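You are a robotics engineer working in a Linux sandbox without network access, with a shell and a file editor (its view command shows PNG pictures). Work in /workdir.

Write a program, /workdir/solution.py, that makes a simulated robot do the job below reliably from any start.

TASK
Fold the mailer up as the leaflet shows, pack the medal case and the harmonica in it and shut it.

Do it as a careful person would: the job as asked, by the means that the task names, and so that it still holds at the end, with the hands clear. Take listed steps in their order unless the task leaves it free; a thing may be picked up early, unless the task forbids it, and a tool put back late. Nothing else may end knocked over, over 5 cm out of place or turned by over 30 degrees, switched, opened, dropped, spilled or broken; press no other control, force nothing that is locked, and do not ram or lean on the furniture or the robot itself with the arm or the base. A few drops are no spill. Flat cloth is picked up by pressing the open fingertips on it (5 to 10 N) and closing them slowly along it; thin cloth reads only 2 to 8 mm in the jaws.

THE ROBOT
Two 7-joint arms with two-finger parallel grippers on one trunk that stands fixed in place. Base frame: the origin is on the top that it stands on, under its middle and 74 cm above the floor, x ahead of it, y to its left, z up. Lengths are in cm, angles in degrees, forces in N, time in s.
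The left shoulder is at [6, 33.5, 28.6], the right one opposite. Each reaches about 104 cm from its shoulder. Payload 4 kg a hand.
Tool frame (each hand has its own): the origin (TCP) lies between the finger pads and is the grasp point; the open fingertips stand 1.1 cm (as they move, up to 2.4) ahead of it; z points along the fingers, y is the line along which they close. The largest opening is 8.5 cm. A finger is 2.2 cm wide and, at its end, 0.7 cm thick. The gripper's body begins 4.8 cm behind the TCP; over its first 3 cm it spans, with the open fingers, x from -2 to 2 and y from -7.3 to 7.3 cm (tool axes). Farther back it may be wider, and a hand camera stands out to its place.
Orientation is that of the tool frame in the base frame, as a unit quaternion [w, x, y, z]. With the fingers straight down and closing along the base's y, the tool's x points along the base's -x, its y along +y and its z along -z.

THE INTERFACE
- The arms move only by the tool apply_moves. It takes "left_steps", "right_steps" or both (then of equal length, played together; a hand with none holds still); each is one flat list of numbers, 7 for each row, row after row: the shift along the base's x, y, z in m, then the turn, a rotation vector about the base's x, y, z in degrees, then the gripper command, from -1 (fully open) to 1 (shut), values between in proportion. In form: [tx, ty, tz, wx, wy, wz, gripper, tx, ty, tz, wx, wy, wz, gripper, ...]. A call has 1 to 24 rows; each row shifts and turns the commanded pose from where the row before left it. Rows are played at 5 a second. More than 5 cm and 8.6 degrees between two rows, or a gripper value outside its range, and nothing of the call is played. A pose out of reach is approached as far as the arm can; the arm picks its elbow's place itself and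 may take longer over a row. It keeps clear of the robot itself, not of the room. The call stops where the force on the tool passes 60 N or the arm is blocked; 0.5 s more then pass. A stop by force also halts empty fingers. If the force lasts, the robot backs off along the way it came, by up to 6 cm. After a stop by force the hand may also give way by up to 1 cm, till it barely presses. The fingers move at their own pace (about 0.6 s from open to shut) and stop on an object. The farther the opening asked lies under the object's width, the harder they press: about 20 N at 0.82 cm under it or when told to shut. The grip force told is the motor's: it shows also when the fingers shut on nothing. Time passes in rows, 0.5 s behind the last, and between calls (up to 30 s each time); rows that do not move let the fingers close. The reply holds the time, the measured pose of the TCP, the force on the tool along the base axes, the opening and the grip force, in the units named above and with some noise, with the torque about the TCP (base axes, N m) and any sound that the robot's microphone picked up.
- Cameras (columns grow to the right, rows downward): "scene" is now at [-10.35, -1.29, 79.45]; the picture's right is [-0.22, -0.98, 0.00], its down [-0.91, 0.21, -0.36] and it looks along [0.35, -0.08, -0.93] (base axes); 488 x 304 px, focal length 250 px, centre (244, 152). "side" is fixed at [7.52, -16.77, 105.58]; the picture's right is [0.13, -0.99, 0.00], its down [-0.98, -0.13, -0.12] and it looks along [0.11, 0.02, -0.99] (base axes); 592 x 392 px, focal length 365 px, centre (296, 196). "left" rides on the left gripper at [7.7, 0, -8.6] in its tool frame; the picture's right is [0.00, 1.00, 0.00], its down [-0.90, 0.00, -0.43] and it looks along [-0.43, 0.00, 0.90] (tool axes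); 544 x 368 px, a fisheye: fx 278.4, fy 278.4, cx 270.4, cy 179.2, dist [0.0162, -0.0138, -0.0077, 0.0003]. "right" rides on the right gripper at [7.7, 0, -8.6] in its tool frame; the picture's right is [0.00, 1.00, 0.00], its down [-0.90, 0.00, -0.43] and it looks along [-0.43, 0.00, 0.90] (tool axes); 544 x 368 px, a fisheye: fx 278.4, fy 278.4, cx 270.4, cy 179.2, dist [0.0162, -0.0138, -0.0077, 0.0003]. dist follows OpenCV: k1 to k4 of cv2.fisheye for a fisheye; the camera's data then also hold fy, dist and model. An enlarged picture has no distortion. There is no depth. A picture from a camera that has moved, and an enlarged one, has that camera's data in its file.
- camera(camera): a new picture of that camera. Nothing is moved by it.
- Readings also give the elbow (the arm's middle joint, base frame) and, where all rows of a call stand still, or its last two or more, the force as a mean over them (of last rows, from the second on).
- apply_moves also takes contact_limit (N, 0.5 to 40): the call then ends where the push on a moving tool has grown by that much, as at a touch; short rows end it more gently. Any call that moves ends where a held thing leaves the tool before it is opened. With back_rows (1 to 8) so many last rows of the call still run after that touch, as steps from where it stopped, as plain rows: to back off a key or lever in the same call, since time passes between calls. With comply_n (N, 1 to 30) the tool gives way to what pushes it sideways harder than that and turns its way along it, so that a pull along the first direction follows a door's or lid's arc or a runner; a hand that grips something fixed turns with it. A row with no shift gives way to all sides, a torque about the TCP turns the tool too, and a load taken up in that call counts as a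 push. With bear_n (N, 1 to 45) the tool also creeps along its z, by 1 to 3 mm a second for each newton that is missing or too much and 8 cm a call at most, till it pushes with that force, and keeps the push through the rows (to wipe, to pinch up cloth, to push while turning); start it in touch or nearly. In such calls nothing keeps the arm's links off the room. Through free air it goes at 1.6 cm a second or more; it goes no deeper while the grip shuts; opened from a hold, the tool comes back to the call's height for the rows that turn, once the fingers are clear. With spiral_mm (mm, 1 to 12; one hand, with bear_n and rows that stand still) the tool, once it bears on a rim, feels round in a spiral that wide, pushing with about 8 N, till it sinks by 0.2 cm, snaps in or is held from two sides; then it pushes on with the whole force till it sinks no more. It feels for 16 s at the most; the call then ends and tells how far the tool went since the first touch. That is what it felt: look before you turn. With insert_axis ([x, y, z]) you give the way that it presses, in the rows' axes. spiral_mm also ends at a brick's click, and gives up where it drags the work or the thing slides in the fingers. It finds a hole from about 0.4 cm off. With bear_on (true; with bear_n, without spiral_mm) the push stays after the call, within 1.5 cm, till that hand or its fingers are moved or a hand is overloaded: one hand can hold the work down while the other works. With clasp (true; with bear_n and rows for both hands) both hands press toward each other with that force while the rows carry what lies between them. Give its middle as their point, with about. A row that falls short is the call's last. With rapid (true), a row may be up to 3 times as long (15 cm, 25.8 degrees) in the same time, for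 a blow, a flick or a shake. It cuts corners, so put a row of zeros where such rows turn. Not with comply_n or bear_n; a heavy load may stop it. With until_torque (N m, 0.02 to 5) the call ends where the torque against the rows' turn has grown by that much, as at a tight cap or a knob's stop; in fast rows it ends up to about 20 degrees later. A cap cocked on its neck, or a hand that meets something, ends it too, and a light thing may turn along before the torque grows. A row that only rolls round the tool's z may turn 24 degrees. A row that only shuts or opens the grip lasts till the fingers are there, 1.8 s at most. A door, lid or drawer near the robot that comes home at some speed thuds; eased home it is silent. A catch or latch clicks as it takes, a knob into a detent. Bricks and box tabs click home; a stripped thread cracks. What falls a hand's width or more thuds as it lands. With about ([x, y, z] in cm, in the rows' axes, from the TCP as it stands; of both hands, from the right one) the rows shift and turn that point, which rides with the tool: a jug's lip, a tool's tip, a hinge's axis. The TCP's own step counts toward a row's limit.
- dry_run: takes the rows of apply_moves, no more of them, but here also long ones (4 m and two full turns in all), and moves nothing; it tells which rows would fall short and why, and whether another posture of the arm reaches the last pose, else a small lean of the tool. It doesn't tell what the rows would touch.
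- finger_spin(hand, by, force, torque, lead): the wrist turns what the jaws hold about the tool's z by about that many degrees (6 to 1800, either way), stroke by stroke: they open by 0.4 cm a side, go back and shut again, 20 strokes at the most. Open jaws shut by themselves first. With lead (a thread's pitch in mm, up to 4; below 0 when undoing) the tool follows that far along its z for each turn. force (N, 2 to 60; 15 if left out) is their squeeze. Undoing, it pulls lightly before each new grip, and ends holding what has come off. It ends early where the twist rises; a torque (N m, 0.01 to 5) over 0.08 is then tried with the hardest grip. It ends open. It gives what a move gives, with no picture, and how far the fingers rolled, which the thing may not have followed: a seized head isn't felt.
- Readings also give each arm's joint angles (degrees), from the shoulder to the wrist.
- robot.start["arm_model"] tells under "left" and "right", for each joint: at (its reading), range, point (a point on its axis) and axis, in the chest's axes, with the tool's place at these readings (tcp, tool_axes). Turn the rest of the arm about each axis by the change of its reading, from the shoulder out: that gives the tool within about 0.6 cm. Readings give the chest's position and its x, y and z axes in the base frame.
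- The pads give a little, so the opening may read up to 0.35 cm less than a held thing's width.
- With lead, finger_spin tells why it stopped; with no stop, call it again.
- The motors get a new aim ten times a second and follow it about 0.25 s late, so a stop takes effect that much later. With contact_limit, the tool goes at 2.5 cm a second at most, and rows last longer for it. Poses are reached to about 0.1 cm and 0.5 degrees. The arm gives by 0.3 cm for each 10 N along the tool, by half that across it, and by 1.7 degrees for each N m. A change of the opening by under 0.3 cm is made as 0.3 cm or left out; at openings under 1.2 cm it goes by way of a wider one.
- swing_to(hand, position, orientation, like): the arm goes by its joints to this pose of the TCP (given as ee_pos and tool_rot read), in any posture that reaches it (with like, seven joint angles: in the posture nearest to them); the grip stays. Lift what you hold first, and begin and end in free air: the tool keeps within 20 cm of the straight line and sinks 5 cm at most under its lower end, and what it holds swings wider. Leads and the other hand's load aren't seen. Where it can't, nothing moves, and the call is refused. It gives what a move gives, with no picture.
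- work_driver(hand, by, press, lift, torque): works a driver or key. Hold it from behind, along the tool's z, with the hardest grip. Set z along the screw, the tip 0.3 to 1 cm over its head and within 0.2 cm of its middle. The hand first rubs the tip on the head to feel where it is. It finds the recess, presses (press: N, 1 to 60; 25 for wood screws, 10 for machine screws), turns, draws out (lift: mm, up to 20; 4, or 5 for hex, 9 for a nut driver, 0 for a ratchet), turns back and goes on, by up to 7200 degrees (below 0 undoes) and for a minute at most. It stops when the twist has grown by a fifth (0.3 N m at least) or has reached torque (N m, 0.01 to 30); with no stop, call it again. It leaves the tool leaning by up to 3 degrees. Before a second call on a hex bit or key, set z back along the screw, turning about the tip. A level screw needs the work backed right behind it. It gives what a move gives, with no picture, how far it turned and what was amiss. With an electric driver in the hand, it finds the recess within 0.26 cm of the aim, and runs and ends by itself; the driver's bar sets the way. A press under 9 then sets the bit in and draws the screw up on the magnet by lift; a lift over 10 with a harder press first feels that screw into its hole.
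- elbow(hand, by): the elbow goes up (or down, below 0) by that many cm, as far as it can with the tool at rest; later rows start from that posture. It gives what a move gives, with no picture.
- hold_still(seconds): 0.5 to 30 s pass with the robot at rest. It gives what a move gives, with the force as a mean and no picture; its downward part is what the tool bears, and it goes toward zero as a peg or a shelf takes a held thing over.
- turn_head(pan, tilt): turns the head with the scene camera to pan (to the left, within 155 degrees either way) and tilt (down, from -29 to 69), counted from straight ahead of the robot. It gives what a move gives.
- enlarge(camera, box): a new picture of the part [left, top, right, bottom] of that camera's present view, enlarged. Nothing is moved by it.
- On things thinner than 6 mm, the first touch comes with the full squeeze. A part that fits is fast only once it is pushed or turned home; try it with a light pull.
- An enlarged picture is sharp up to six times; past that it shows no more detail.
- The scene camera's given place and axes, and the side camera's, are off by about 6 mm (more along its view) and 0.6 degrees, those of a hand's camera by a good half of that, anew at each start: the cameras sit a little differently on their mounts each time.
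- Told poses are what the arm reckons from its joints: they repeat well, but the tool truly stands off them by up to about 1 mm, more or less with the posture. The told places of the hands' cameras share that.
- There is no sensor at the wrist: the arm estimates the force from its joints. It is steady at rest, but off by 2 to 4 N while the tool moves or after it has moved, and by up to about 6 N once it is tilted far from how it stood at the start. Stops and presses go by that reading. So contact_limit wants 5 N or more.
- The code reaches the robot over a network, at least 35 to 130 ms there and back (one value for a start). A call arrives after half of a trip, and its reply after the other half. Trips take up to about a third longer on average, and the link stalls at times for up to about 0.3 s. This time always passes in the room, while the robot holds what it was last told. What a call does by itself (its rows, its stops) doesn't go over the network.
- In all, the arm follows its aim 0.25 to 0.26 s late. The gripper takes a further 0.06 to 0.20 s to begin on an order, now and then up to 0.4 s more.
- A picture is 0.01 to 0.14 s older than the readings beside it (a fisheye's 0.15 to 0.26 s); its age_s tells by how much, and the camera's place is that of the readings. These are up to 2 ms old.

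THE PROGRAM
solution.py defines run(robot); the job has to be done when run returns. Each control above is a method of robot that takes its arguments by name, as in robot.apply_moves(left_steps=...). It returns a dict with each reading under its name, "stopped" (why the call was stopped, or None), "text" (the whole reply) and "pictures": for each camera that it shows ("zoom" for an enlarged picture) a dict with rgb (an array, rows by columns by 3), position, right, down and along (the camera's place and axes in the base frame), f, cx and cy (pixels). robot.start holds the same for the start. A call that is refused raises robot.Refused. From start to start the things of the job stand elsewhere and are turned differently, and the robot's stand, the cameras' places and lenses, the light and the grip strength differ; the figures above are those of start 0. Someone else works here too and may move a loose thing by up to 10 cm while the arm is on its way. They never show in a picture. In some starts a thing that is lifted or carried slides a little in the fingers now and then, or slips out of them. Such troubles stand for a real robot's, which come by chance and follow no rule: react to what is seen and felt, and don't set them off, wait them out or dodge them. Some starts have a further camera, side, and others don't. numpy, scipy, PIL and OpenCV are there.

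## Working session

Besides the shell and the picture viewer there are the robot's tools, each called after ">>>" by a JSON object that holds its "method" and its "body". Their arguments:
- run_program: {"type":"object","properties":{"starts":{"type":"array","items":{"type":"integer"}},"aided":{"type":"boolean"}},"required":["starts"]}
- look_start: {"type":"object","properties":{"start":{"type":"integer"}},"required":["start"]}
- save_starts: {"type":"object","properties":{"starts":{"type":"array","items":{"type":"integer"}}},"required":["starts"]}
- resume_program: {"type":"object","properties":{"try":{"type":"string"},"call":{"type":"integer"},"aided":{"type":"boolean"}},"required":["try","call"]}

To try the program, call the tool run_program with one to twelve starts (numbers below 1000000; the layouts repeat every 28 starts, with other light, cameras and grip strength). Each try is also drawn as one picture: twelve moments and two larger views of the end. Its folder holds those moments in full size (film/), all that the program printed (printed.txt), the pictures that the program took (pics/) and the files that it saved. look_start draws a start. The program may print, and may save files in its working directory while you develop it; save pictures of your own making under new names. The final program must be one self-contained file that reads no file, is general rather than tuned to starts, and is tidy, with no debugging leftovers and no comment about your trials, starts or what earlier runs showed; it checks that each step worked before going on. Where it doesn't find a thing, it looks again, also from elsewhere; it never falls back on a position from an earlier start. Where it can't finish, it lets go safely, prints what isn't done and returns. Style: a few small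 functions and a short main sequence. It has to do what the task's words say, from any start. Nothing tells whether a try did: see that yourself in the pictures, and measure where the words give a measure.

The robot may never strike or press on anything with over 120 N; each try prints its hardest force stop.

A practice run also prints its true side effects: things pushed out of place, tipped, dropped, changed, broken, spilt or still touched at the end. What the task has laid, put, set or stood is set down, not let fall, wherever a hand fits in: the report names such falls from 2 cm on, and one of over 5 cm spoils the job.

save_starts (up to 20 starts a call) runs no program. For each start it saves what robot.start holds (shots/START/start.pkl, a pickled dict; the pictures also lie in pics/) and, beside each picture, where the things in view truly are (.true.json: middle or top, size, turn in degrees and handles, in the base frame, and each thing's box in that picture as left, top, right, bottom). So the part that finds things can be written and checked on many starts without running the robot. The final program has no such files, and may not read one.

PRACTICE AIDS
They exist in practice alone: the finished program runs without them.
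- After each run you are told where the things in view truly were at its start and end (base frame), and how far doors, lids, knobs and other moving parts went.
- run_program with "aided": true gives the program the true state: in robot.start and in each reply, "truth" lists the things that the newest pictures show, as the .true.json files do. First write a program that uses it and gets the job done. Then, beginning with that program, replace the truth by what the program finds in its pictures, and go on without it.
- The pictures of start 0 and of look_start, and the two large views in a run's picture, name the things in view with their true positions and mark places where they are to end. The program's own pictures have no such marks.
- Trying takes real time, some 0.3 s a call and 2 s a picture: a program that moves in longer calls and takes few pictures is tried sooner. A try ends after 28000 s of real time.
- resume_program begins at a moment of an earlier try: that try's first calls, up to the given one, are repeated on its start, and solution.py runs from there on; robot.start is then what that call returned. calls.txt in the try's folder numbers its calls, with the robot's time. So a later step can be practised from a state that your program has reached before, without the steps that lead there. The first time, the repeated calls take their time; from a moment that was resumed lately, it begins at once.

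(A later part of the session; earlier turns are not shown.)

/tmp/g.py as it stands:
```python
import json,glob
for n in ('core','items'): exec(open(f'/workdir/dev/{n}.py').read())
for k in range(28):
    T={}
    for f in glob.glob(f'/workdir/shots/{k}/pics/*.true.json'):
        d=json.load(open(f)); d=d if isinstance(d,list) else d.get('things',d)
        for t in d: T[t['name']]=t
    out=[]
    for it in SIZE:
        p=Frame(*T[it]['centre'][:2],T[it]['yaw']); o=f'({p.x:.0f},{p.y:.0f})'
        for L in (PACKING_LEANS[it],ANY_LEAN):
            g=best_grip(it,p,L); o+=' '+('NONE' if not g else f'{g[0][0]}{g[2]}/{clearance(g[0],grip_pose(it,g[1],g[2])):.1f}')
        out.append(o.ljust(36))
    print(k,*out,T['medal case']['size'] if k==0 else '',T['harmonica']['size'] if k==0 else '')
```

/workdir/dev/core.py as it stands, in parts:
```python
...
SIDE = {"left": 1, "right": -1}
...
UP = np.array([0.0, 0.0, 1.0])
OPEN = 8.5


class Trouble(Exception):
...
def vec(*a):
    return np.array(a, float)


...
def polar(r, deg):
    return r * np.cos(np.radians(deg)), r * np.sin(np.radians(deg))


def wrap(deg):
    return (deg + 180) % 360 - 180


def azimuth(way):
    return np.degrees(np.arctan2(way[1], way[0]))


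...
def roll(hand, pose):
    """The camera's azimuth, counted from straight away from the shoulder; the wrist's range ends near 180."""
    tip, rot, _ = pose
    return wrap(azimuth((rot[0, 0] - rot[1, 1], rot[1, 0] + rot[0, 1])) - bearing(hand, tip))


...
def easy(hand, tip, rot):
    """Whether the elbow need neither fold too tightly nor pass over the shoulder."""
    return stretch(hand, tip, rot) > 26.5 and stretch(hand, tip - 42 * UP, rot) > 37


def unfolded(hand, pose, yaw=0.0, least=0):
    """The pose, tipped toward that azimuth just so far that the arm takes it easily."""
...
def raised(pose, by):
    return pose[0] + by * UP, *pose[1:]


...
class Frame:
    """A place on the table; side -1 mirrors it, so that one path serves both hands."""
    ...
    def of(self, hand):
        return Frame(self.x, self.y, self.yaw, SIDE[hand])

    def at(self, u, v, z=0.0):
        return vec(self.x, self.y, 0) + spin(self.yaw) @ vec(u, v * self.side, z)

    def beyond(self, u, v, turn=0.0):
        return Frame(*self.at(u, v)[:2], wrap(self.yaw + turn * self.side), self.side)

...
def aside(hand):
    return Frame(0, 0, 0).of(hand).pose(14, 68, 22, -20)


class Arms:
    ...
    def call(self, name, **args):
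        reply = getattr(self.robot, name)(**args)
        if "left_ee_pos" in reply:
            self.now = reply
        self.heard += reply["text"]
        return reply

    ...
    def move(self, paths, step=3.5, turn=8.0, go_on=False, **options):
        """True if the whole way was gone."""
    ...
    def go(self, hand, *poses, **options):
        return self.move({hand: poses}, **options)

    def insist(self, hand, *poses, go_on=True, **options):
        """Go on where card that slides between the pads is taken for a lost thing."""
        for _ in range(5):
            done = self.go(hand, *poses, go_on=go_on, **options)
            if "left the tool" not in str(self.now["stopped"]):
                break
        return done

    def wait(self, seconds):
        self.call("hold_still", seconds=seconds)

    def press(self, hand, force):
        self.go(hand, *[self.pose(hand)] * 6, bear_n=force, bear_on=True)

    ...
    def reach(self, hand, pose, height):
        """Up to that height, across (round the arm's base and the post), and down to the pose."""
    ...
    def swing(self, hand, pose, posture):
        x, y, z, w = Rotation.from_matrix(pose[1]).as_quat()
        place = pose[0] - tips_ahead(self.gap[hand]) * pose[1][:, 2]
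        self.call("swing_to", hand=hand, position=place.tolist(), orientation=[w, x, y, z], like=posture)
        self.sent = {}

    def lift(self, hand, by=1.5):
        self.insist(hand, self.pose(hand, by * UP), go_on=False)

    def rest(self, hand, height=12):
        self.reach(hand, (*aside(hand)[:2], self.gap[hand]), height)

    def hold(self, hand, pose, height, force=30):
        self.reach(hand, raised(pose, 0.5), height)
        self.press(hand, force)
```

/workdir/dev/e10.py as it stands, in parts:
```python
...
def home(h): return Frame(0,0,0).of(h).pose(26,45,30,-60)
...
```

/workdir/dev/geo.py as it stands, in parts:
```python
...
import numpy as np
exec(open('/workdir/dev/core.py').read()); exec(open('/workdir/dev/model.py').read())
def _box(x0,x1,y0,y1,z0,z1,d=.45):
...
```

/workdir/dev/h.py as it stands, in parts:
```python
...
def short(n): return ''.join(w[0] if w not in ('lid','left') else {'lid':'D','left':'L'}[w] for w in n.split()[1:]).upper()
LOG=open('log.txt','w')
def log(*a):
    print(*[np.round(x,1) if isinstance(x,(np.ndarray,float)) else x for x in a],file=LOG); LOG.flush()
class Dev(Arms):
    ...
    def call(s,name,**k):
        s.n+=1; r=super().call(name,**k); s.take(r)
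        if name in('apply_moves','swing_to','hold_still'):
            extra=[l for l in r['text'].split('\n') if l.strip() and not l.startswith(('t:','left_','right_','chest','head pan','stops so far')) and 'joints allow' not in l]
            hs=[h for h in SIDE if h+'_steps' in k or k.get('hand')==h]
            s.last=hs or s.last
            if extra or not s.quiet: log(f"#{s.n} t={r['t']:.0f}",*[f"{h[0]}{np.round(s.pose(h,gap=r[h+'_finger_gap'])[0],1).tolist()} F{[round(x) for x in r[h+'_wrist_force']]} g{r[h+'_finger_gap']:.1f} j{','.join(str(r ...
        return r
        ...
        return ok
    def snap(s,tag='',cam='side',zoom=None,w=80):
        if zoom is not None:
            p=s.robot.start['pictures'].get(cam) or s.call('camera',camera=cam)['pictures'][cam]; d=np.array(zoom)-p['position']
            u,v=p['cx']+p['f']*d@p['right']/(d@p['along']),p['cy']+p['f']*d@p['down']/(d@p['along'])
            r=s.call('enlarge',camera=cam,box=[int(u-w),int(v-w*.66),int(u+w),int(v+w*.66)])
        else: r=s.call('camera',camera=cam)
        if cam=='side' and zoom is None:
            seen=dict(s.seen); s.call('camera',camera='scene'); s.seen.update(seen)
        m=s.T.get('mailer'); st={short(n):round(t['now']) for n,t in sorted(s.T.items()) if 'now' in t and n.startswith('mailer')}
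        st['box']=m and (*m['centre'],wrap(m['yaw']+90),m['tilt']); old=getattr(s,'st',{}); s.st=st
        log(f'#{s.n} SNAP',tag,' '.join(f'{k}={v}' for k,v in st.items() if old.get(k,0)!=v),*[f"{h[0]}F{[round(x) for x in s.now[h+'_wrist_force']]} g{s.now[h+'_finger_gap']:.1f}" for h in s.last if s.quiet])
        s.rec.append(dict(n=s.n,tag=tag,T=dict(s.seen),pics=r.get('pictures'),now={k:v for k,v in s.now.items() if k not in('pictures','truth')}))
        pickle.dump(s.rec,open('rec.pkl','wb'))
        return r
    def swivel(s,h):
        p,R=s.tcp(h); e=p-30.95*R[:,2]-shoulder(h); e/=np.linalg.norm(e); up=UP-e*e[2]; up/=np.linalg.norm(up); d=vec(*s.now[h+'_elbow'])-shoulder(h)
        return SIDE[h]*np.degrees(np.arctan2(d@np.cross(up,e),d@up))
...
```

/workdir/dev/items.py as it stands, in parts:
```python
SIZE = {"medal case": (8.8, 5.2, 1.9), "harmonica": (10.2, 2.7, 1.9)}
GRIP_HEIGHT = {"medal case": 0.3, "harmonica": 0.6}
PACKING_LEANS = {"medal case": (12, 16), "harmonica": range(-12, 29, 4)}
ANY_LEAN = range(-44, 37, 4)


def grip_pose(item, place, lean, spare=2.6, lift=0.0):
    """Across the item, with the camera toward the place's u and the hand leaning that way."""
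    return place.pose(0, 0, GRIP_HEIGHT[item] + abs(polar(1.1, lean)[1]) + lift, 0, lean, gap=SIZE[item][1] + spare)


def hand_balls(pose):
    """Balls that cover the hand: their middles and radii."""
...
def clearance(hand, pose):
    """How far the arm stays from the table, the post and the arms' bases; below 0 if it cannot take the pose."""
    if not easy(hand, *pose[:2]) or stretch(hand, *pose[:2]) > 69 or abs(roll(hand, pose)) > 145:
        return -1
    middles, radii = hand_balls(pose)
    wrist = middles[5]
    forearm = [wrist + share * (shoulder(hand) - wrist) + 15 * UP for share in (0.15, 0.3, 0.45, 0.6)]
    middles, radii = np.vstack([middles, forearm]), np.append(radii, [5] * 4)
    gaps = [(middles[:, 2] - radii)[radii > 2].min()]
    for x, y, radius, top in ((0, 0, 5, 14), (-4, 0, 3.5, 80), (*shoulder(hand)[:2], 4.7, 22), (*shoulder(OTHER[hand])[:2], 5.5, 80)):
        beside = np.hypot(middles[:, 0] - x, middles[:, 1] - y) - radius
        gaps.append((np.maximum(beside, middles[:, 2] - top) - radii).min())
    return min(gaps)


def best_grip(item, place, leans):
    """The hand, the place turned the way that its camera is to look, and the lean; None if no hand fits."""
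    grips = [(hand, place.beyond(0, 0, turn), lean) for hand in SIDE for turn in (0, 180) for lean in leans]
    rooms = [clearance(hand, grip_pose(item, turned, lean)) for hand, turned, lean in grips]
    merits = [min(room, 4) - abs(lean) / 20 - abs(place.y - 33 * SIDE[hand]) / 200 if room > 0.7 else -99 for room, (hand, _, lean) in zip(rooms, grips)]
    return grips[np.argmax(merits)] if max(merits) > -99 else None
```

```bash
cd /workdir && python3 - <<'E'
s=open('/workdir/dev/items.py').read()
s=s.replace('''PACKING_LEANS = {"medal case": (12, 16), "harmonica": range(-12, 29, 4)}
ANY_LEAN = range(-44, 37, 4)''','''PACKING_GRIPS = {"medal case": [(0, lean) for lean in (12, 16, 8, 20)], "harmonica": [(0, lean) for lean in range(-12, 29, 4)]}
ANY_GRIP = [(skew, lean) for skew in (0, -12, 12, -24, 24) for lean in range(-48, 37, 4)]''')
s=s.replace("> 69 or abs(roll(hand, pose)) > 145","> 70.5 or abs(roll(hand, pose)) > 150")
a=s.index('def best_grip')
s=s[:a]+'''def best_grip(item, place, ways):
    """The hand, the place turned the way that its camera is to look, and the lean; None if no hand fits."""
    best, grip = -99, None
    for hand, turn, (skew, lean) in itertools.product(SIDE, (0, 180), ways):
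        turned = place.beyond(0, 0, turn + skew)
        room = clearance(hand, grip_pose(item, turned, lean))
        merit = min(room, 3) - abs(lean) / 40 - abs(skew) / 12 - abs(place.y - 33 * SIDE[hand]) / 200
        if room > 0.7 and merit > best:
            best, grip = merit, (hand, turned, lean)
    return grip
'''
s=s.replace("spare=2.6","spare=3.0")
open('/workdir/dev/items.py','w').write(s)
s=open('/workdir/dev/core.py').read()
open('/workdir/dev/core.py','w').write("import itertools\n\n"+s)
E
sed -i 's/PACKING_LEANS\[it\],ANY_LEAN/PACKING_GRIPS[it],ANY_GRIP/; s/{g\[0\]\[0\]}{g\[2\]}/{g[0][0]}{g[2]}s{wrap(2*(g[1].yaw-p.yaw))\/2:.0f}/' /tmp/g.py; time python3 /tmp/g.py | grep NONE
cat > /tmp/g2.py <<'E'
for n in ('core','items'): exec(open(f'/workdir/dev/{n}.py').read())
for x in range(26,-3,-4):
    print(f'{x:3d}',' '.join('--' if np.hypot(x-6,y+33.5)<9 or np.hypot(x,y)<9 else '%2d'%sum(best_grip('medal case',Frame(x,y,a),ANY_GRIP) is not None for a in range(0,180,45)) for y in range(-4,-60,-5)))
E
time python3 /tmp/g2.py
```

```text
9 (18,29) r8s0/3.8 r4s0/3.0            (17,-35) NONE r-44s0/3.0              
10 (20,-38) NONE r24s0/6.1              (2,24) NONE l-44s12/2.6               
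17 (8,-23) NONE r-40s0/1.6              (25,41) l24s0/6.4 l-24s0/6.4          
19 (16,-40) NONE r-48s-12/2.5           (28,42) l-8s0/6.9 l-8s0/6.9           
20 (5,-19) NONE l-4s24/2.4              (19,32) r4s0/3.4 r4s0/3.4             
25 (24,-28) l8s0/5.8 l0s0/6.0           (15,34) NONE l-44s12/1.1              
27 (4,-18) NONE l-4s12/1.7              (29,53) l0s0/6.8 l0s0/6.8             
 26  4  4  4  4  4  4  4  4  4  4  4  4
 22  4  4  4  4  4  4  4  4  4  4  4  4
 18  4  4  4  4  4  4  4  4  4  4  4  4
 14  4  4  4  4  4  4 --  4  4  4  4  4
 10  4  4  4  4  4 -- -- --  4  4  4  4
  6 --  4  4  4  4 -- -- --  4  4  4  4
  2 --  3  4  4  4 -- -- --  4  4  4  4
 -2 --  4  4  4  4  4 --  4  4  4  4  4
real	0m4.596s
user	0m4.754s
sys	0m0.048s

real	0m22.908s
user	0m23.067s
sys	0m0.040s
```

```bash
cd /workdir && cat >> dev/items.py <<'E'


def holds(arms, hand, item):
    return abs(arms.now[hand + "_finger_gap"] - SIZE[item][1]) < 0.7


def pick_up(arms, eye, item, ways):
    """The hand and its lean with the item lifted a little, or None if it was missed or had been moved."""
    grip = best_grip(item, eye.item(item), ways)
    if not grip:
        raise Trouble(f"no hand can get at the {item}")
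    hand, place, lean = grip
    arms.reach(hand, grip_pose(item, place, lean, lift=4), 26)
    found = eye.item(item, hand)
    place = Frame(found.x, found.y, place.yaw + wrap(2 * (found.yaw - eye.turn_before)) / 2)
    if clearance(hand, grip_pose(item, place, lean)) > 0:
        arms.go(hand, *[grip_pose(item, place, lean, lift=z) for z in (4, 2.5)], step=2)
        if arms.go(hand, grip_pose(item, place, lean), step=0.5, contact_limit=12):
            arms.go(hand, *[grip_pose(item, place, lean, -1.3)] * 4, step=0.3, go_on=True)
        arms.go(hand, arms.pose(hand, 3.5 * UP), step=1)
    if holds(arms, hand, item) and arms.gap[hand] < SIZE[item][1]:
        return hand, lean
    arms.rest(hand, 26)
    return None


def set_down(arms, hand, item, place, lean, height=0.0, spare=1.6):
    arms.go(hand, grip_pose(item, place, lean, -1.3, height + 1.2), step=1)
    arms.go(hand, grip_pose(item, place, lean, -1.3, height - 0.1), step=0.3, contact_limit=7)
    arms.go(hand, *[arms.pose(hand, gap=SIZE[item][1] + spare)] * 4)


def in_the_way(place, turned):
    """Whether the blank will sweep over the place; it needs more room where it has to be turned round."""
    return -36 < place.y < 33 or turned and place.y > 0 and np.hypot(place.x - 22, place.y) < 42


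def parking_place(eye, item, hand, lean, turned):
    other = next(eye.places[name] for name in SIZE if name != item)
    spots = [Frame(x, y, yaw) for x in range(12, 29, 2) for y in range(-60, 61, 2) for yaw in range(0, 360, 30)]
    for spot in sorted(spots, key=lambda p: np.hypot(p.x - 24, p.y)):
        if in_the_way(spot, turned) or np.hypot(spot.x - other.x, spot.y - other.y) < 13 or not eye.bare(spot):
            continue
        if clearance(hand, grip_pose(item, spot, lean)) > 1.5 and best_grip(item, spot, PACKING_GRIPS[item][:3]):
            return spot
    raise Trouble(f"no free place for the {item}")


def park(arms, eye, item, turned):
    held = pick_up(arms, eye, item, ANY_GRIP)
    if held:
        hand, lean = held
        spot = parking_place(eye, item, hand, lean, turned)
        if arms.reach(hand, grip_pose(item, spot, lean, -1.3, 3), 6):
            set_down(arms, hand, item, spot, lean)
        arms.rest(hand, 14)


def put_in(arms, eye, item, box):
    """The case lies on the floor and the harmonica across it, since the hand does not fit beside the case."""
    held = pick_up(arms, eye, item, PACKING_GRIPS[item])
    if not held:
        return
    hand, lean = held
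    side = np.sign(arms.pose(hand)[0][1] - box.y)
    if item == "medal case":
        lean, turn, u, height, spare = 12, 180, 0.3, CARD, 1.6
    else:
        turn, u, height, spare = -90 * SIDE[hand], -1.9, CARD + SIZE["medal case"][2], 0.9
    way = [grip_pose(item, box.beyond(*p, turn), lean, -1.3, z) for *p, z in ((-3, 21 * side, 9), (-3, 0, 9), (u - 0.4, 0, 7.5))]
    if arms.reach(hand, way[0], 5) and arms.go(hand, *way[1:], step=2):
        set_down(arms, hand, item, box.beyond(u, 0, turn), lean, height, spare)
        arms.snap('set down')
        arms.go(hand, *[(*p[:2], arms.gap[hand]) for p in way[:0:-1]], step=2)
    arms.rest(hand, 12 if side == SIDE[hand] or arms.gap[hand] > SIZE[item][1] else 26)
E
cat > dev/steps.py <<'E'


def blend(a, b, count=12):
    return [Frame(a.x + k * (b.x - a.x), a.y + k * (b.y - a.y), a.yaw + k * wrap(b.yaw - a.yaw), a.side) for k in np.linspace(0, 1, count)]


def by_finger(pose, other_toward):
    """The pose that puts one finger's tip, not the middle, at the place; the other finger lies toward that point."""
    tip, rot, gap = pose
    return tip + np.sign(rot[:, 1] @ (other_toward - tip)) * gap / 2 * rot[:, 1], rot, gap


def drag(arms, hand, spot, shift):
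    """Press the open fingertips on the card and slide it over the table; it follows only in part."""
    pose = Frame(*spot[:2], 0).of(hand).pose(0, 0, CARD, -90, gap=OPEN)
    arms.hold(hand, pose, 12, 22)
    tip, rot, gap = arms.pose(hand)
    arms.go(hand, (tip + np.append(shift, 0), rot, gap), step=1.2, bear_n=22)
    arms.lift(hand)
    arms.rest(hand)


def hold_flap(arms, hand, box, v=19.5, gap=6.0, force=30):
    pose = box.of(hand).pose(0, v, CARD, 90, gap=gap)
    if not easy(hand, *pose[:2]):
        pose = unfolded(hand, pose, box.yaw - 90 * SIDE[hand])
    arms.hold(hand, pose, 9, force)


def behind_lid(box, deg, r, lag=0.0, v=0.0):
    out, up = polar(r, deg)
    return box.pose(HALF_U + out + 1.1, v, up - lag, 0)


def prise_lid(arms, box):
    """Stand the flat lid and back wall half up, so that the blank can go forward."""
    hold_flap(arms, "left", box, 21, 7, 38)
    arms.reach("right", behind_lid(box, 0, LONG + 1, v=4), 12)
    way = [behind_lid(box, a, LONG - np.interp(a, (20, 45), (1.3, 0.4)), np.interp(a, (20, 45), (0, 1.8)), 4) for a in (0, 0, 0, 0, 0.3, 0.6, 1, 1.5, *range(2, 105, 2))]
    arms.go("right", *way[:14], step=0.6, go_on=True)
    arms.snap('lid10')
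    arms.go("right", *way[14:28], step=0.6, go_on=True)
    arms.snap('lid40')
    arms.go("right", *way[28:], step=1.6, go_on=True)
    arms.snap('lid104')
    arms.wait(8)
    arms.go("right", *way[:34:-2], raised(way[34], 8), step=3.5, go_on=True)
    arms.rest("right", 24)
    arms.lift("left")
    arms.rest("left", 16)


def own_side(box):
    """The box's frame with v toward the right of the table."""
    return Frame(box.x, box.y, box.yaw, -1 if abs(box.yaw) < 90 else 1)


def handle_pose(f, gap=0.0):
    return f.pose(-HALF_U, 5.5, 2.9, -90, gap=gap)


def at_front_wall(f, deg, r, lag=0.0, lean=-6.0, gap=4.0):
    """The outer pad's tip on the front wall, which stands at deg, so far from its crease."""
    out, up = polar(r, deg)
    return by_finger(f.pose(-HALF_U - out, 5.5, up - lag, -90, lean, gap=gap), f.at(20, 0))


def lift_front_wall(arms, f):
    """Drag the flat front wall's edge up with one pad, catch it with the pad's face, and end pinching it upright."""
    arms.reach("right", at_front_wall(f, 0, WALL + 0.8), 10)
    arms.go("right", *[at_front_wall(f, a, WALL - 1.1) for a in (0, 0, 0, 0, 1, 2, 4, 6, *range(9, 40, 3))], step=0.6, go_on=True)
    arms.snap('fw39')
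    arms.go("right", *[at_front_wall(f, a, WALL + 0.8, lag) for a, lag in ((39, 0), (28, 0), (17, 1.4))], step=1, go_on=True)
    arms.snap('fw17')
    push = [at_front_wall(f, a, WALL - np.interp(a, (20, 60), (0.4, 0)), np.interp(a, (50, 88), (1.3, 3.37)), np.interp(a, (30, 70), (-6, 0)),
                          np.interp(a, (50, 88), (4, 2))) for a in (17, 20, *range(23, 89, 5))]
    arms.go("right", *push, handle_pose(f, 0.3), *[handle_pose(f)] * 3, step=0.6, go_on=True)
    arms.snap('pinched')


def carry(arms, hand, grip, *stations):
    frames = [f for a, b in zip(stations, stations[1:]) for f in blend(a, b)]
    for f in frames[::1]:
        pass
    return arms.insist(hand, *map(grip, frames), step=1.5, turn=5, go_on=False)


def crease_front_wall(arms, f):
    """Fold the front wall far past upright, so that it stays up when it springs back."""
    way = [at_front_wall(f, a, r, lean=0, gap=gap) for a, r, gap in ((86, 2.9, 1.5), (86, 2.9, 4), (95, 3.6, 4), (110, 4.2, 4), (125, 4.6, 4), (141, 4.8, 4))]
    arms.insist("right", *way[:2], step=0.5, go_on=False)
    arms.go("right", *way[2:], step=0.7, go_on=True)
    arms.snap('fw over')
    arms.wait(8)
    arms.go("right", *way[:1:-1], *[at_front_wall(f, 70, 4, lag, 0) for lag in (0, -6)], step=1.2, go_on=True)
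    arms.snap('fw')


def crease_back_wall(arms, box, start):
    """Take the lid over by its edge, and press the back wall far past upright from behind."""
    up = [behind_lid(box, a, LONG - 0.4, 1.8) for a in np.arange(start, 121, 4)]
    over = [behind_lid(box, *p) for p in ((122, 16), (122, 7.5), (135, 6.6), (144, 6))]
    arms.reach("right", behind_lid(box, start, LONG + 1.3, 1.8), 12 if start == 0 else 26)
    arms.go("right", *up, *over, step=1.6, go_on=True)
    arms.snap('bw over')
    arms.wait(8)
    arms.go("right", *over[::-1], *[behind_lid(box, a, LONG - 0.4, 1.8) for a in range(120, 69, -10)], behind_lid(box, 70, 29), step=2, go_on=True)
    arms.snap('bw')


def hold_floor(arms, hand, box):
    arms.hold(hand, box.of(hand).pose(-2.3, 9.3, CARD, 180, 5, gap=OPEN), 10, 38)


EAR_WAY = [(-2.8, 16), (-2.8, 13.1), (-1.25, 13.1), (1, 12.9), (2.5, 11.5), (3.4, 9.6), (4, 7.7), (3.3, 6.0), (2.3, 5.4)]


def ear_pose(hand, box, end, inward, v, z=2.9):
    """A shut finger by the front (end -1) or back (end 1) ear; at the back the hand leans out, under the lid's wing."""
    f = box.of(hand)
    if end > 0:
        return unfolded(hand, f.pose(5.8 - inward, v, z, 180, 0, 58), box.yaw, int(np.interp(inward, (-2, 2), (-16, 0))))
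    return unfolded(hand, f.pose(inward - 5.8, v + 0.6, z, 180), box.yaw, -3)


def fold_ear(arms, hand, box, end):
    """Fold the ear far in; then stroke its top edge inward, which sets its wall upright again."""
    way = [ear_pose(hand, box, end, *p) for p in EAR_WAY]
    arms.reach(hand, way[0], 13)
    arms.go(hand, *way[1:], step=1, go_on=True)
    arms.snap('ear155')
    arms.wait(8)
    arms.go(hand, *way[:4:-1], *[ear_pose(hand, box, end, *p) for p in ((3.4, 12), (3.4, 12, 8.5), (2.1, 8, 8.5))], step=1.5, go_on=True)
    low = 5.85 + 0.1 * end
    arms.go(hand, *[ear_pose(hand, box, end, d, 8, z) for d, z in [(2.1, low + 0.55)] * 2 + [(3.9, low)] * 2], step=0.5, go_on=True)
    arms.go(hand, ear_pose(hand, box, end, 3.9, 8, 8.5), ear_pose(hand, box, end, 2.2, 16, 8.5), go_on=True)
    arms.snap('ear')


def edge_pose(crease, length, deg, lag=0.0):
    """The outer pad at the edge of a flap that stands at deg; the crease's frame points out along the flat flap."""
    out, up = polar(length, deg)
    return by_finger(crease.pose(out, 0, up - lag, 90, 6, gap=4), crease.at(-20, 0))


def prise_inner_wall(arms, hand, box):
    """Drag the flat flap's edge up with the pad, let it spring back, and bend it farther with the pad's face."""
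    crease = box.of(hand).beyond(0.6, 16.03, 90)
    arms.reach(hand, edge_pose(crease, WALL + 0.8, 0), 10)
    arms.go(hand, *[edge_pose(crease, WALL - 1.1, a) for a in (0, 0, 0, 0, 1, 2, 4, 6, *range(9, 52, 3))], step=0.6, go_on=True)
    arms.snap('p1')
    arms.go(hand, *[edge_pose(crease, WALL + 0.8, *p) for p in ((51, 0), (28, 0), (8, 0.8))], step=1, go_on=True)
    arms.go(hand, *[edge_pose(crease, WALL - 0.5, a, np.interp(a, (40, 65), (0.65, 1.6))) for a in (8, 8, 10, *range(15, 71, 5))], step=0.6, go_on=True)
    arms.snap('p3')
    arms.go(hand, *[edge_pose(crease, WALL + 0.8, a, 1.6) for a in (70, 50, 25)], step=1.5, go_on=True)
    arms.snap('p4')


def straddle(hand, box, inner, inner_z, outer, outer_z):
    """The two pads' tips at these distances from the box's middle and these heights."""
    lean, gap = azimuth((outer - inner, inner_z - outer_z)), np.hypot(outer - inner, inner_z - outer_z)
    return unfolded(hand, box.of(hand).pose(-0.3, (inner + outer) / 2, (inner_z + outer_z) / 2, 180, 0, lean, gap), box.yaw, -9)


SCOOP_WAY = [(23.5, 0.7, 10), (22.4, 0.7, 10), (21.4, 1.6, 14), (20.3, 3.1, 18), (17.6, 5.7, 12)]
RAISE_WAY = [(13.9, 7.9, 14.5, 7.9), (10.3, 8.7, 13, 8.7), (7.3, 8.3, 11.5, 8.3), (6, 8.2, 8.55, 7.6)]
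CRUSH_WAY = [(6, 7.8, 8.55, 7.15), (5.9, 7.2, 8.45, 6.6), (5.7, 6.6, 8.3, 6.25), (5.7, 6.6, 8.3, 6.25)]
STRADDLE_WAY = [(5.8, 6.75, 8.35, 7.15), (5.8, 6.7, 12.3, 7.3), (5.8, 6.7, 12.3, 5.85), (5.6, 6.6, 9.6, 5.9), (8.1, 6.7, 9.6, 6.3)]
WIPE_WAY = [(8.1, 6.0, 9.6, 5.65), (8.1, 5.1, 9.6, 5.0), (8.1, 4.2, 9.6, 4.2), (7.8, 3, 9.6, 3), (7.3, 1.2, 9.6, 1.2)]
SEAT_WAY = [(7.5, 2.8, 10.2, 2.8), *[(8.62, 2.8, 9.38, 2.8)] * 4, (8.62, 1.8, 9.38, 1.8), (8.62, 0.7, 9.38, 0.7), *[(7.5, 1, 10.5, 1)] * 3, (7.5, 8, 10.5, 8)]


def roll_side(arms, hand, box):
    """Scoop the side up, crush its top creases, and wipe the inner wall down inside."""
    scoop = [unfolded(hand, box.of(hand).pose(-0.3, v, z, 180, 0, lean), box.yaw, -9) for v, z, lean in SCOOP_WAY]
    arms.reach(hand, scoop[0], 5)
    arms.go(hand, *scoop[1:], *[straddle(hand, box, *p) for p in RAISE_WAY], step=1, go_on=True)
    arms.snap('up')
    for part in CRUSH_WAY, STRADDLE_WAY:
        arms.go(hand, *[straddle(hand, box, *p) for p in part], step=0.5, go_on=True)
        arms.snap('part')
    for p in WIPE_WAY:
        arms.insist(hand, straddle(hand, box, *p), step=0.5)
    arms.snap('wiped')


def seat_tabs(arms, hand, box):
    """Stroke the double wall down in a light pinch and press on its top."""
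    for p in SEAT_WAY:
        arms.insist(hand, straddle(hand, box, *p), step=0.5)
    arms.snap('stroked')
    arms.go(hand, *[straddle(hand, box, 8.9, z, 8.9, z) for z in (8, 8, 8, 8, 6.9, 6.2, 6.2, 6.2, 8.5)], step=0.4, go_on=True)
    arms.snap('seated')


def side_grip(box, gap=0.0, z=0.9):
    return box.of("right").pose(-2.5, 9.0, z, 180, 4, gap=gap)


def hold_wall(arms, box, target):
    """The right hand takes the box by its finished wall, slides it to the target and holds it down there."""
    arms.reach("right", side_grip(box, 3.4, 8), 9)
    arms.go("right", side_grip(box, 3.4), *[side_grip(box)] * 4, step=1.5, go_on=True)
    carry(arms, "right", side_grip, box, target)
    arms.press("right", 30)


def let_go_of_wall(arms, box):
    arms.lift("right", 0.6)
    arms.insist("right", *[side_grip(box, 3, 1.2)] * 3, side_grip(box, 3, 9), go_on=False)
    arms.rest("right")
E
cat > dev/lid.py <<'E'


def on_lid(deg, along, ahead=0.0):
    """u and z of a point so far up the lid, which stands at deg, and so far in front of it."""
    cos, sin = polar(1, deg)
    return HALF_U + along * cos - ahead * sin, WALL + 0.15 + along * sin + ahead * cos


def wing_pose(f, lid, v, front, rear=-2.0):
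    """The hand level from the side, its camera below and its pads so far in front of the lid."""
    u, z = on_lid(lid, 7.4, (front + rear) / 2)
    (du, dz), (cos, sin) = polar(1, lid), polar(1, 6)
    inward, along = f.at(0, -1) - f.at(0, 0), f.at(du, 0, dz) - f.at(0, 0)
    camera, fingers = sin * inward - cos * along, cos * inward + sin * along
    return f.at(u, v, z), np.column_stack([camera, np.cross(fingers, camera), fingers]), front - rear


WING_WAY = [(17, -2), (12, -2), (11.8, 0.8), (10.7, 2.9), (8.9, 3.7), (7, 3.6), (5.3, 2.5), (4.8, 1.2, -1.2)]
LEVEL_POSTURE = [-42, 76, 1, 120, -48, 85, 15]
ASIDE_POSTURE = [-75, 8, 6, 108, 0, 64, 100]


def hem_pose(f, lid, v=4.8):
    return wing_pose(f, lid, v, 0.15, 0.15)


def hem_wing(arms, hand, box, lid):
    """Fold the wing right over and pinch it flat to the lid, so that it springs back only to a little past square."""
    f = box.of(hand)
    arms.swing(hand, raised(wing_pose(f, lid, 24, -2), 4), LEVEL_POSTURE)
    arms.go(hand, *[wing_pose(f, lid, *p) for p in WING_WAY], step=1)
    arms.insist(hand, *[hem_pose(f, lid)] * 4)
    arms.snap('hem')
    arms.wait(8)


def let_go_of_wing(arms, hand, box, lid, v=4.8):
    f = box.of(hand)
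    arms.insist(hand, *[wing_pose(f, lid, v, 0.9, -2.2)] * 3)
    arms.insist(hand, wing_pose(f, lid, 14, 0.9, -2.2), step=1)
    arms.go(hand, raised(wing_pose(f, lid, 24, 0.9, -2.2), 5))
    arms.swing(hand, aside(hand), ASIDE_POSTURE)
    arms.snap('wing done')


def tuck_pose(box, lid, deg, r=3.6):
    """An upright finger's edge on the tuck, which is folded by deg."""
    u, z = on_lid(lid, LID + polar(r, deg)[0], polar(r, deg)[1])
    return box.pose(u - 1.25, 3, z, 0)


def shut_lid(arms, box, lid):
    """The left hand steers the lid by its hem, while the right one folds the tuck, guides it in and presses the lid home."""
    f = box.of("left")
    arms.insist("left", *[wing_pose(f, lid, v, 0.8, -0.5) for v in (4.8, 4.8, 4.8, 6.3, 6.3)], *[hem_pose(f, lid, 6.3)] * 4)
    arms.insist("left", *[hem_pose(f, a, 6.3) for a in np.linspace(lid, 145, 12)], step=1)
    arms.reach("right", raised(tuck_pose(box, 145, 0, 3), 3), 22)
    arms.go("right", *[tuck_pose(box, 145, a) for a in (0, 20, 40, 55, 70, 85, 95, 105, 115)], step=1, go_on=True)
    arms.snap('tuck')
    way = [(150, 115), (155, 112), (160, 100)]
    arms.move({"left": [hem_pose(f, a, 6.3) for a, _ in way], "right": [tuck_pose(box, *p, 3) for p in way]}, step=0.5, go_on=True)
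    arms.snap('in')
    u, z = on_lid(160, 9, -0.15)
    arms.go("right", *[box.pose(*p, 0) for p in ((-8, 3, 9), (-8, 1, 13), (u - 1.1, 0, 13), (u - 1.1, 0, z - 0.1))], step=2, go_on=True)
    let_go_of_wing(arms, "left", box, 160, 6.3)
    arms.go("right", box.pose(-3.8, 0, 6.2, 0), step=0.4)
    arms.wait(6)
    arms.go("right", box.pose(-3.8, 0, 12, 0), step=1)
    arms.rest("right")
E
cat > dev/eye0.py <<'E'


class Eye:
    """aided stand-in"""
    def __init__(s,arms):
        s.a=arms; s.places={}; s.room=None
    def survey(s):
        a=s.a; a.call('turn_head',pan=0,tilt=69)
        for c in ('scene','left','right'): a.keep('survey',camera=c)
        for n in SIZE: s.places[n]=s.frame(n)
        b=a.box(); s.forward=abs(b.yaw)>90
        s.room=(21 if b.x<10 else 31) if s.forward else (37 if b.x<5 else 42)
        return s.box(b)
    def frame(s,n):
        t=s.a.T[n]; return Frame(*t['centre'][:2],t['yaw'])
    def bare(s,p):
        return p.x<s.room-6 and (p.y<0)==s.forward and abs(p.y)<56
    def box(s,guess,tag='box'):
        s.a.keep(tag,camera='scene',box=[124,50,364,230]); s.a.snap(tag); return s.a.box()
    def item(s,n,hand=None):
        s.turn_before=s.places[n].yaw
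        for c in ([hand] if hand else ('scene','left','right')): s.a.keep('item '+n,camera=c)
        s.places[n]=s.frame(n); return s.places[n]
    def angle(s,n):
        return s.a.st[n]
E
cat > dev/main.py <<'E'


def clear_arms(arms):
    for hand in SIDE:
        arms.swing(hand, raised(aside(hand), 6), ASIDE_POSTURE)
        arms.go(hand, aside(hand))


def clear_table(arms, eye, turned):
    for item in SIZE:
        for _ in range(4):
            place = eye.item(item)
            if not in_the_way(place, turned) and best_grip(item, place, PACKING_GRIPS[item]):
                break
            park(arms, eye, item, turned)
            arms.snap('parked')


def drag_to(arms, eye, box, x, y, lid_up=False):
    for _ in range(6):
        shift = vec(x - box.x, y - box.y)
        if abs(shift[0]) < 1.5 and abs(shift[1]) < 2.5:
            break
        spot = box.at(0.3, -3) if lid_up else vec(max(box.x, 13), box.y)
        drag(arms, "right" if box.y > 0 else "left", spot, shift * min(1 if lid_up else 1.25, 18 / np.linalg.norm(shift)))
        box = eye.box(box, 'dragged')
    return box


def raise_walls(arms, eye, box, work):
    turned = abs(box.yaw) > 90
    if turned:
        box = drag_to(arms, eye, box, min(20, eye.room - 4), 0)
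    else:
        box = drag_to(arms, eye, box, eye.room - 34, -10)
        prise_lid(arms, box)
        box = drag_to(arms, eye, eye.box(box, 'lid up'), 25, 0, True)
    f = own_side(box)
    arms.hold("left", f.pose(2 if turned else 1, -4.1, CARD, 0, gap=OPEN), 12, 38)
    f = own_side(eye.box(box, 'held'))
    lift_front_wall(arms, f)
    arms.lift("left")
    arms.rest("left")
    work = Frame(work.x, work.y, work.yaw, f.side)
    carry(arms, "right", handle_pose, f, *[Frame(max(work.x + 0.5, 20), 5.65, 90, f.side)][:turned], work)
    box = eye.box(work, 'carried')
    hold_flap(arms, "left", box)
    crease_front_wall(arms, Frame(box.x, box.y, box.yaw, f.side))
    arms.rest("right")
    box = eye.box(box, 'front')
    crease_back_wall(arms, box, 0 if turned else eye.angle('BW') + 0.7 * eye.angle('D') - 7)
    arms.rest("right", 27)
    arms.lift("left")
    arms.rest("left")
    return eye.box(box, 'walls')


def build_side(arms, eye, hand, box):
    for end in (1, -1):
        box = eye.box(box, 'before ear')
        fold_ear(arms, hand, box, end)
        arms.rest(hand)
    box = eye.box(box, 'ears')
    prise_inner_wall(arms, hand, box)
    arms.heard = ""
    roll_side(arms, hand, box)
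    seat_tabs(arms, hand, box)
    log('CLICK' if 'click' in arms.heard else 'NO CLICK')
    arms.rest(hand)
    return eye.box(box, 'side')


def close_box(arms, eye, box, middle):
    hold_wall(arms, box, middle)
    box = eye.box(box, 'held')
    lid = eye.angle('BW') + eye.angle('D')
    hem_wing(arms, "left", box, lid)
    let_go_of_wall(arms, box)
    hem_wing(arms, "right", box, lid)
    let_go_of_wing(arms, "right", box, lid)
    shut_lid(arms, box, lid)
    eye.box(box, 'shut')


def run(robot):
    arms = Dev(robot); arms.quiet=True
    eye = Eye(arms)
    clear_arms(arms)
    box = eye.survey()
    x = min(21.5, eye.room - 3)
    clear_table(arms, eye, abs(box.yaw) > 90)
    box = raise_walls(arms, eye, eye.box(box), Frame(x, 3, 15))
    hold_floor(arms, "left", box)
    box = build_side(arms, eye, "right", box)
    arms.lift("left")
    arms.rest("left")
    hold_wall(arms, eye.box(box), Frame(x, -3, -15))
    box = build_side(arms, eye, "left", Frame(x, -3, -15))
    arms.lift("right", 0.6)
    carry(arms, "right", side_grip, box, Frame(x, 0, 0))
    let_go_of_wall(arms, Frame(x, 0, 0))
    for item in SIZE:
        box = eye.box(box)
        put_in(arms, eye, item, box)
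    close_box(arms, eye, eye.box(box, 'packed'), Frame(x, 0, 0))
E
python3 - <<'E'
s=open('/workdir/dev/core.py').read()
s=s.replace("OPEN = 8.5\n","OPEN = 8.5\nHALF_U, HALF_V, WALL, LID, LONG, CARD = 5.65, 9.33, 6.27, 10.96, 22.9, 0.3\n")
open('/workdir/dev/core.py','w').write(s)
s=open('/workdir/dev/h.py').read()
a=s.index("    def snap("); b=s.index("    def swivel")
s=s[:a]+'''    def keep(s,tag,**k):
        r=s.call('enlarge' if 'box' in k else 'camera',**k)
        s.rec.append(dict(n=s.n,tag=tag,T=dict(s.T),seen=list(s.seen),pics=r.get('pictures'),now={k:v for k,v in s.now.items() if k not in('pictures','truth')}))
        pickle.dump(s.rec[-1],REC); REC.flush(); return r
    def snap(s,tag='',cam='scene'):
        if not(s.rec and s.rec[-1]['n']==s.n): s.keep('snap '+tag,camera=cam)
        m=s.T.get('mailer'); st={short(n):round(t['now']) for n,t in sorted(s.T.items()) if 'now' in t and n.startswith('mailer')}
        st['box']=m and (*m['centre'][:2],wrap(m['yaw']+90),m['tilt'])
        for n in('medal case','harmonica'):
            if n in s.T: st[n[:4]]=(*s.T[n]['centre'],s.T[n]['yaw'],s.T[n]['tilt'])
        old=getattr(s,'st',{}); s.st=st
        log(f"#{s.n} t{s.now['t']:.0f}",tag,' '.join(f'{k}={v}'.replace(' ','') for k,v in st.items() if old.get(k,0)!=v),*[f"{h[0]}F{[round(x) for x in s.now[h+'_wrist_force']]}g{s.now[h+'_finger_gap']:.1f}".replace(' ','') for h in s.last if max(map(abs,s.now[h+'_wrist_force']))>3 or s.now[h+'_gripper_force']>5 and s.now[h+'_finger_gap']>.1])
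'''+s[b:]
s=s.replace("LOG=open('log.txt','w')","LOG=open('log.txt','w'); REC=open('rec.pkl','wb')")
s=s.replace("if extra or not s.quiet:","if (extra or not s.quiet or any(abs(s.swivel(h))>50 for h in hs)) and not(len(extra)==1 and 'held thing' in extra[0]):")
open('/workdir/dev/h.py','w').write(s)
s=open('/workdir/dev/steps.py').read()
s=s.replace("    for f in frames[::1]:\n        pass\n","")
open('/workdir/dev/steps.py','w').write(s)
E
cat > /tmp/g.py <<'E'
for n in ('geo','items','steps','lid','kin'): exec(open(f'/workdir/dev/{n}.py').read())
b=Frame(21.5,0,0); f=b.of('left')
qa,_=ik('left',aside('left'),ASIDE_POSTURE,0); print(np.round(qa))
for lid in (92,160):
  p=raised(wing_pose(f,lid,24,-2),4); qb,_=ik('left',p,np.array(LEVEL_POSTURE)+[0,0,0,0,0,0,lid-92],0); print(np.round(qb))
  for k in np.linspace(0,1,8):
    t,R,P=fk('left',qa+k*(qb-qa)); m,r=hand_balls((t+2.4*R[:,2],R,0)); print(np.round(t),np.round(P[3]),round((m[:,2]-r).min()),round((m[:,0]+r).max()),round((np.hypot(m[:,0]-6,m[:,1]-33.5)-r).min()))
E
python3 /tmp/g.py; dev/mk items steps lid eye0 main
```

```text
[-74.  11.   4. 107.  -1.  62.  98.]
[-45.  66.   1. 123. -43.  90.  10.]
[14. 68. 24.] [ 8. 41. 70.] 23 24 28
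[18. 62. 19.] [10. 46. 68.] 18 28 25
[21. 55. 16.] [13. 51. 66.] 14 31 23
[24. 48. 14.] [17. 54. 63.] 13 33 21
[25. 41. 14.] [21. 57. 60.] 11 35 19
[27. 35. 15.] [25. 59. 55.] 10 35 17
[28. 30. 16.] [29. 61. 51.] 8 35 15
[29. 26. 18.] [33. 61. 45.] 7 36 16
[-52.  69.   1. 128. -32.  78.  80.]
[14. 68. 24.] [ 8. 41. 70.] 23 24 28
[17. 62. 19.] [10. 46. 68.] 17 27 25
[19. 56. 14.] [13. 51. 66.] 13 29 22
[20. 49. 12.] [16. 55. 63.] 10 31 19
[21. 42. 11.] [20. 59. 59.] 8 32 16
[21. 36. 11.] [23. 62. 54.] 7 32 14
[21. 31. 13.] [26. 63. 49.] 7 32 12
[21. 26. 15.] [30. 64. 44.] 8 32 11
```

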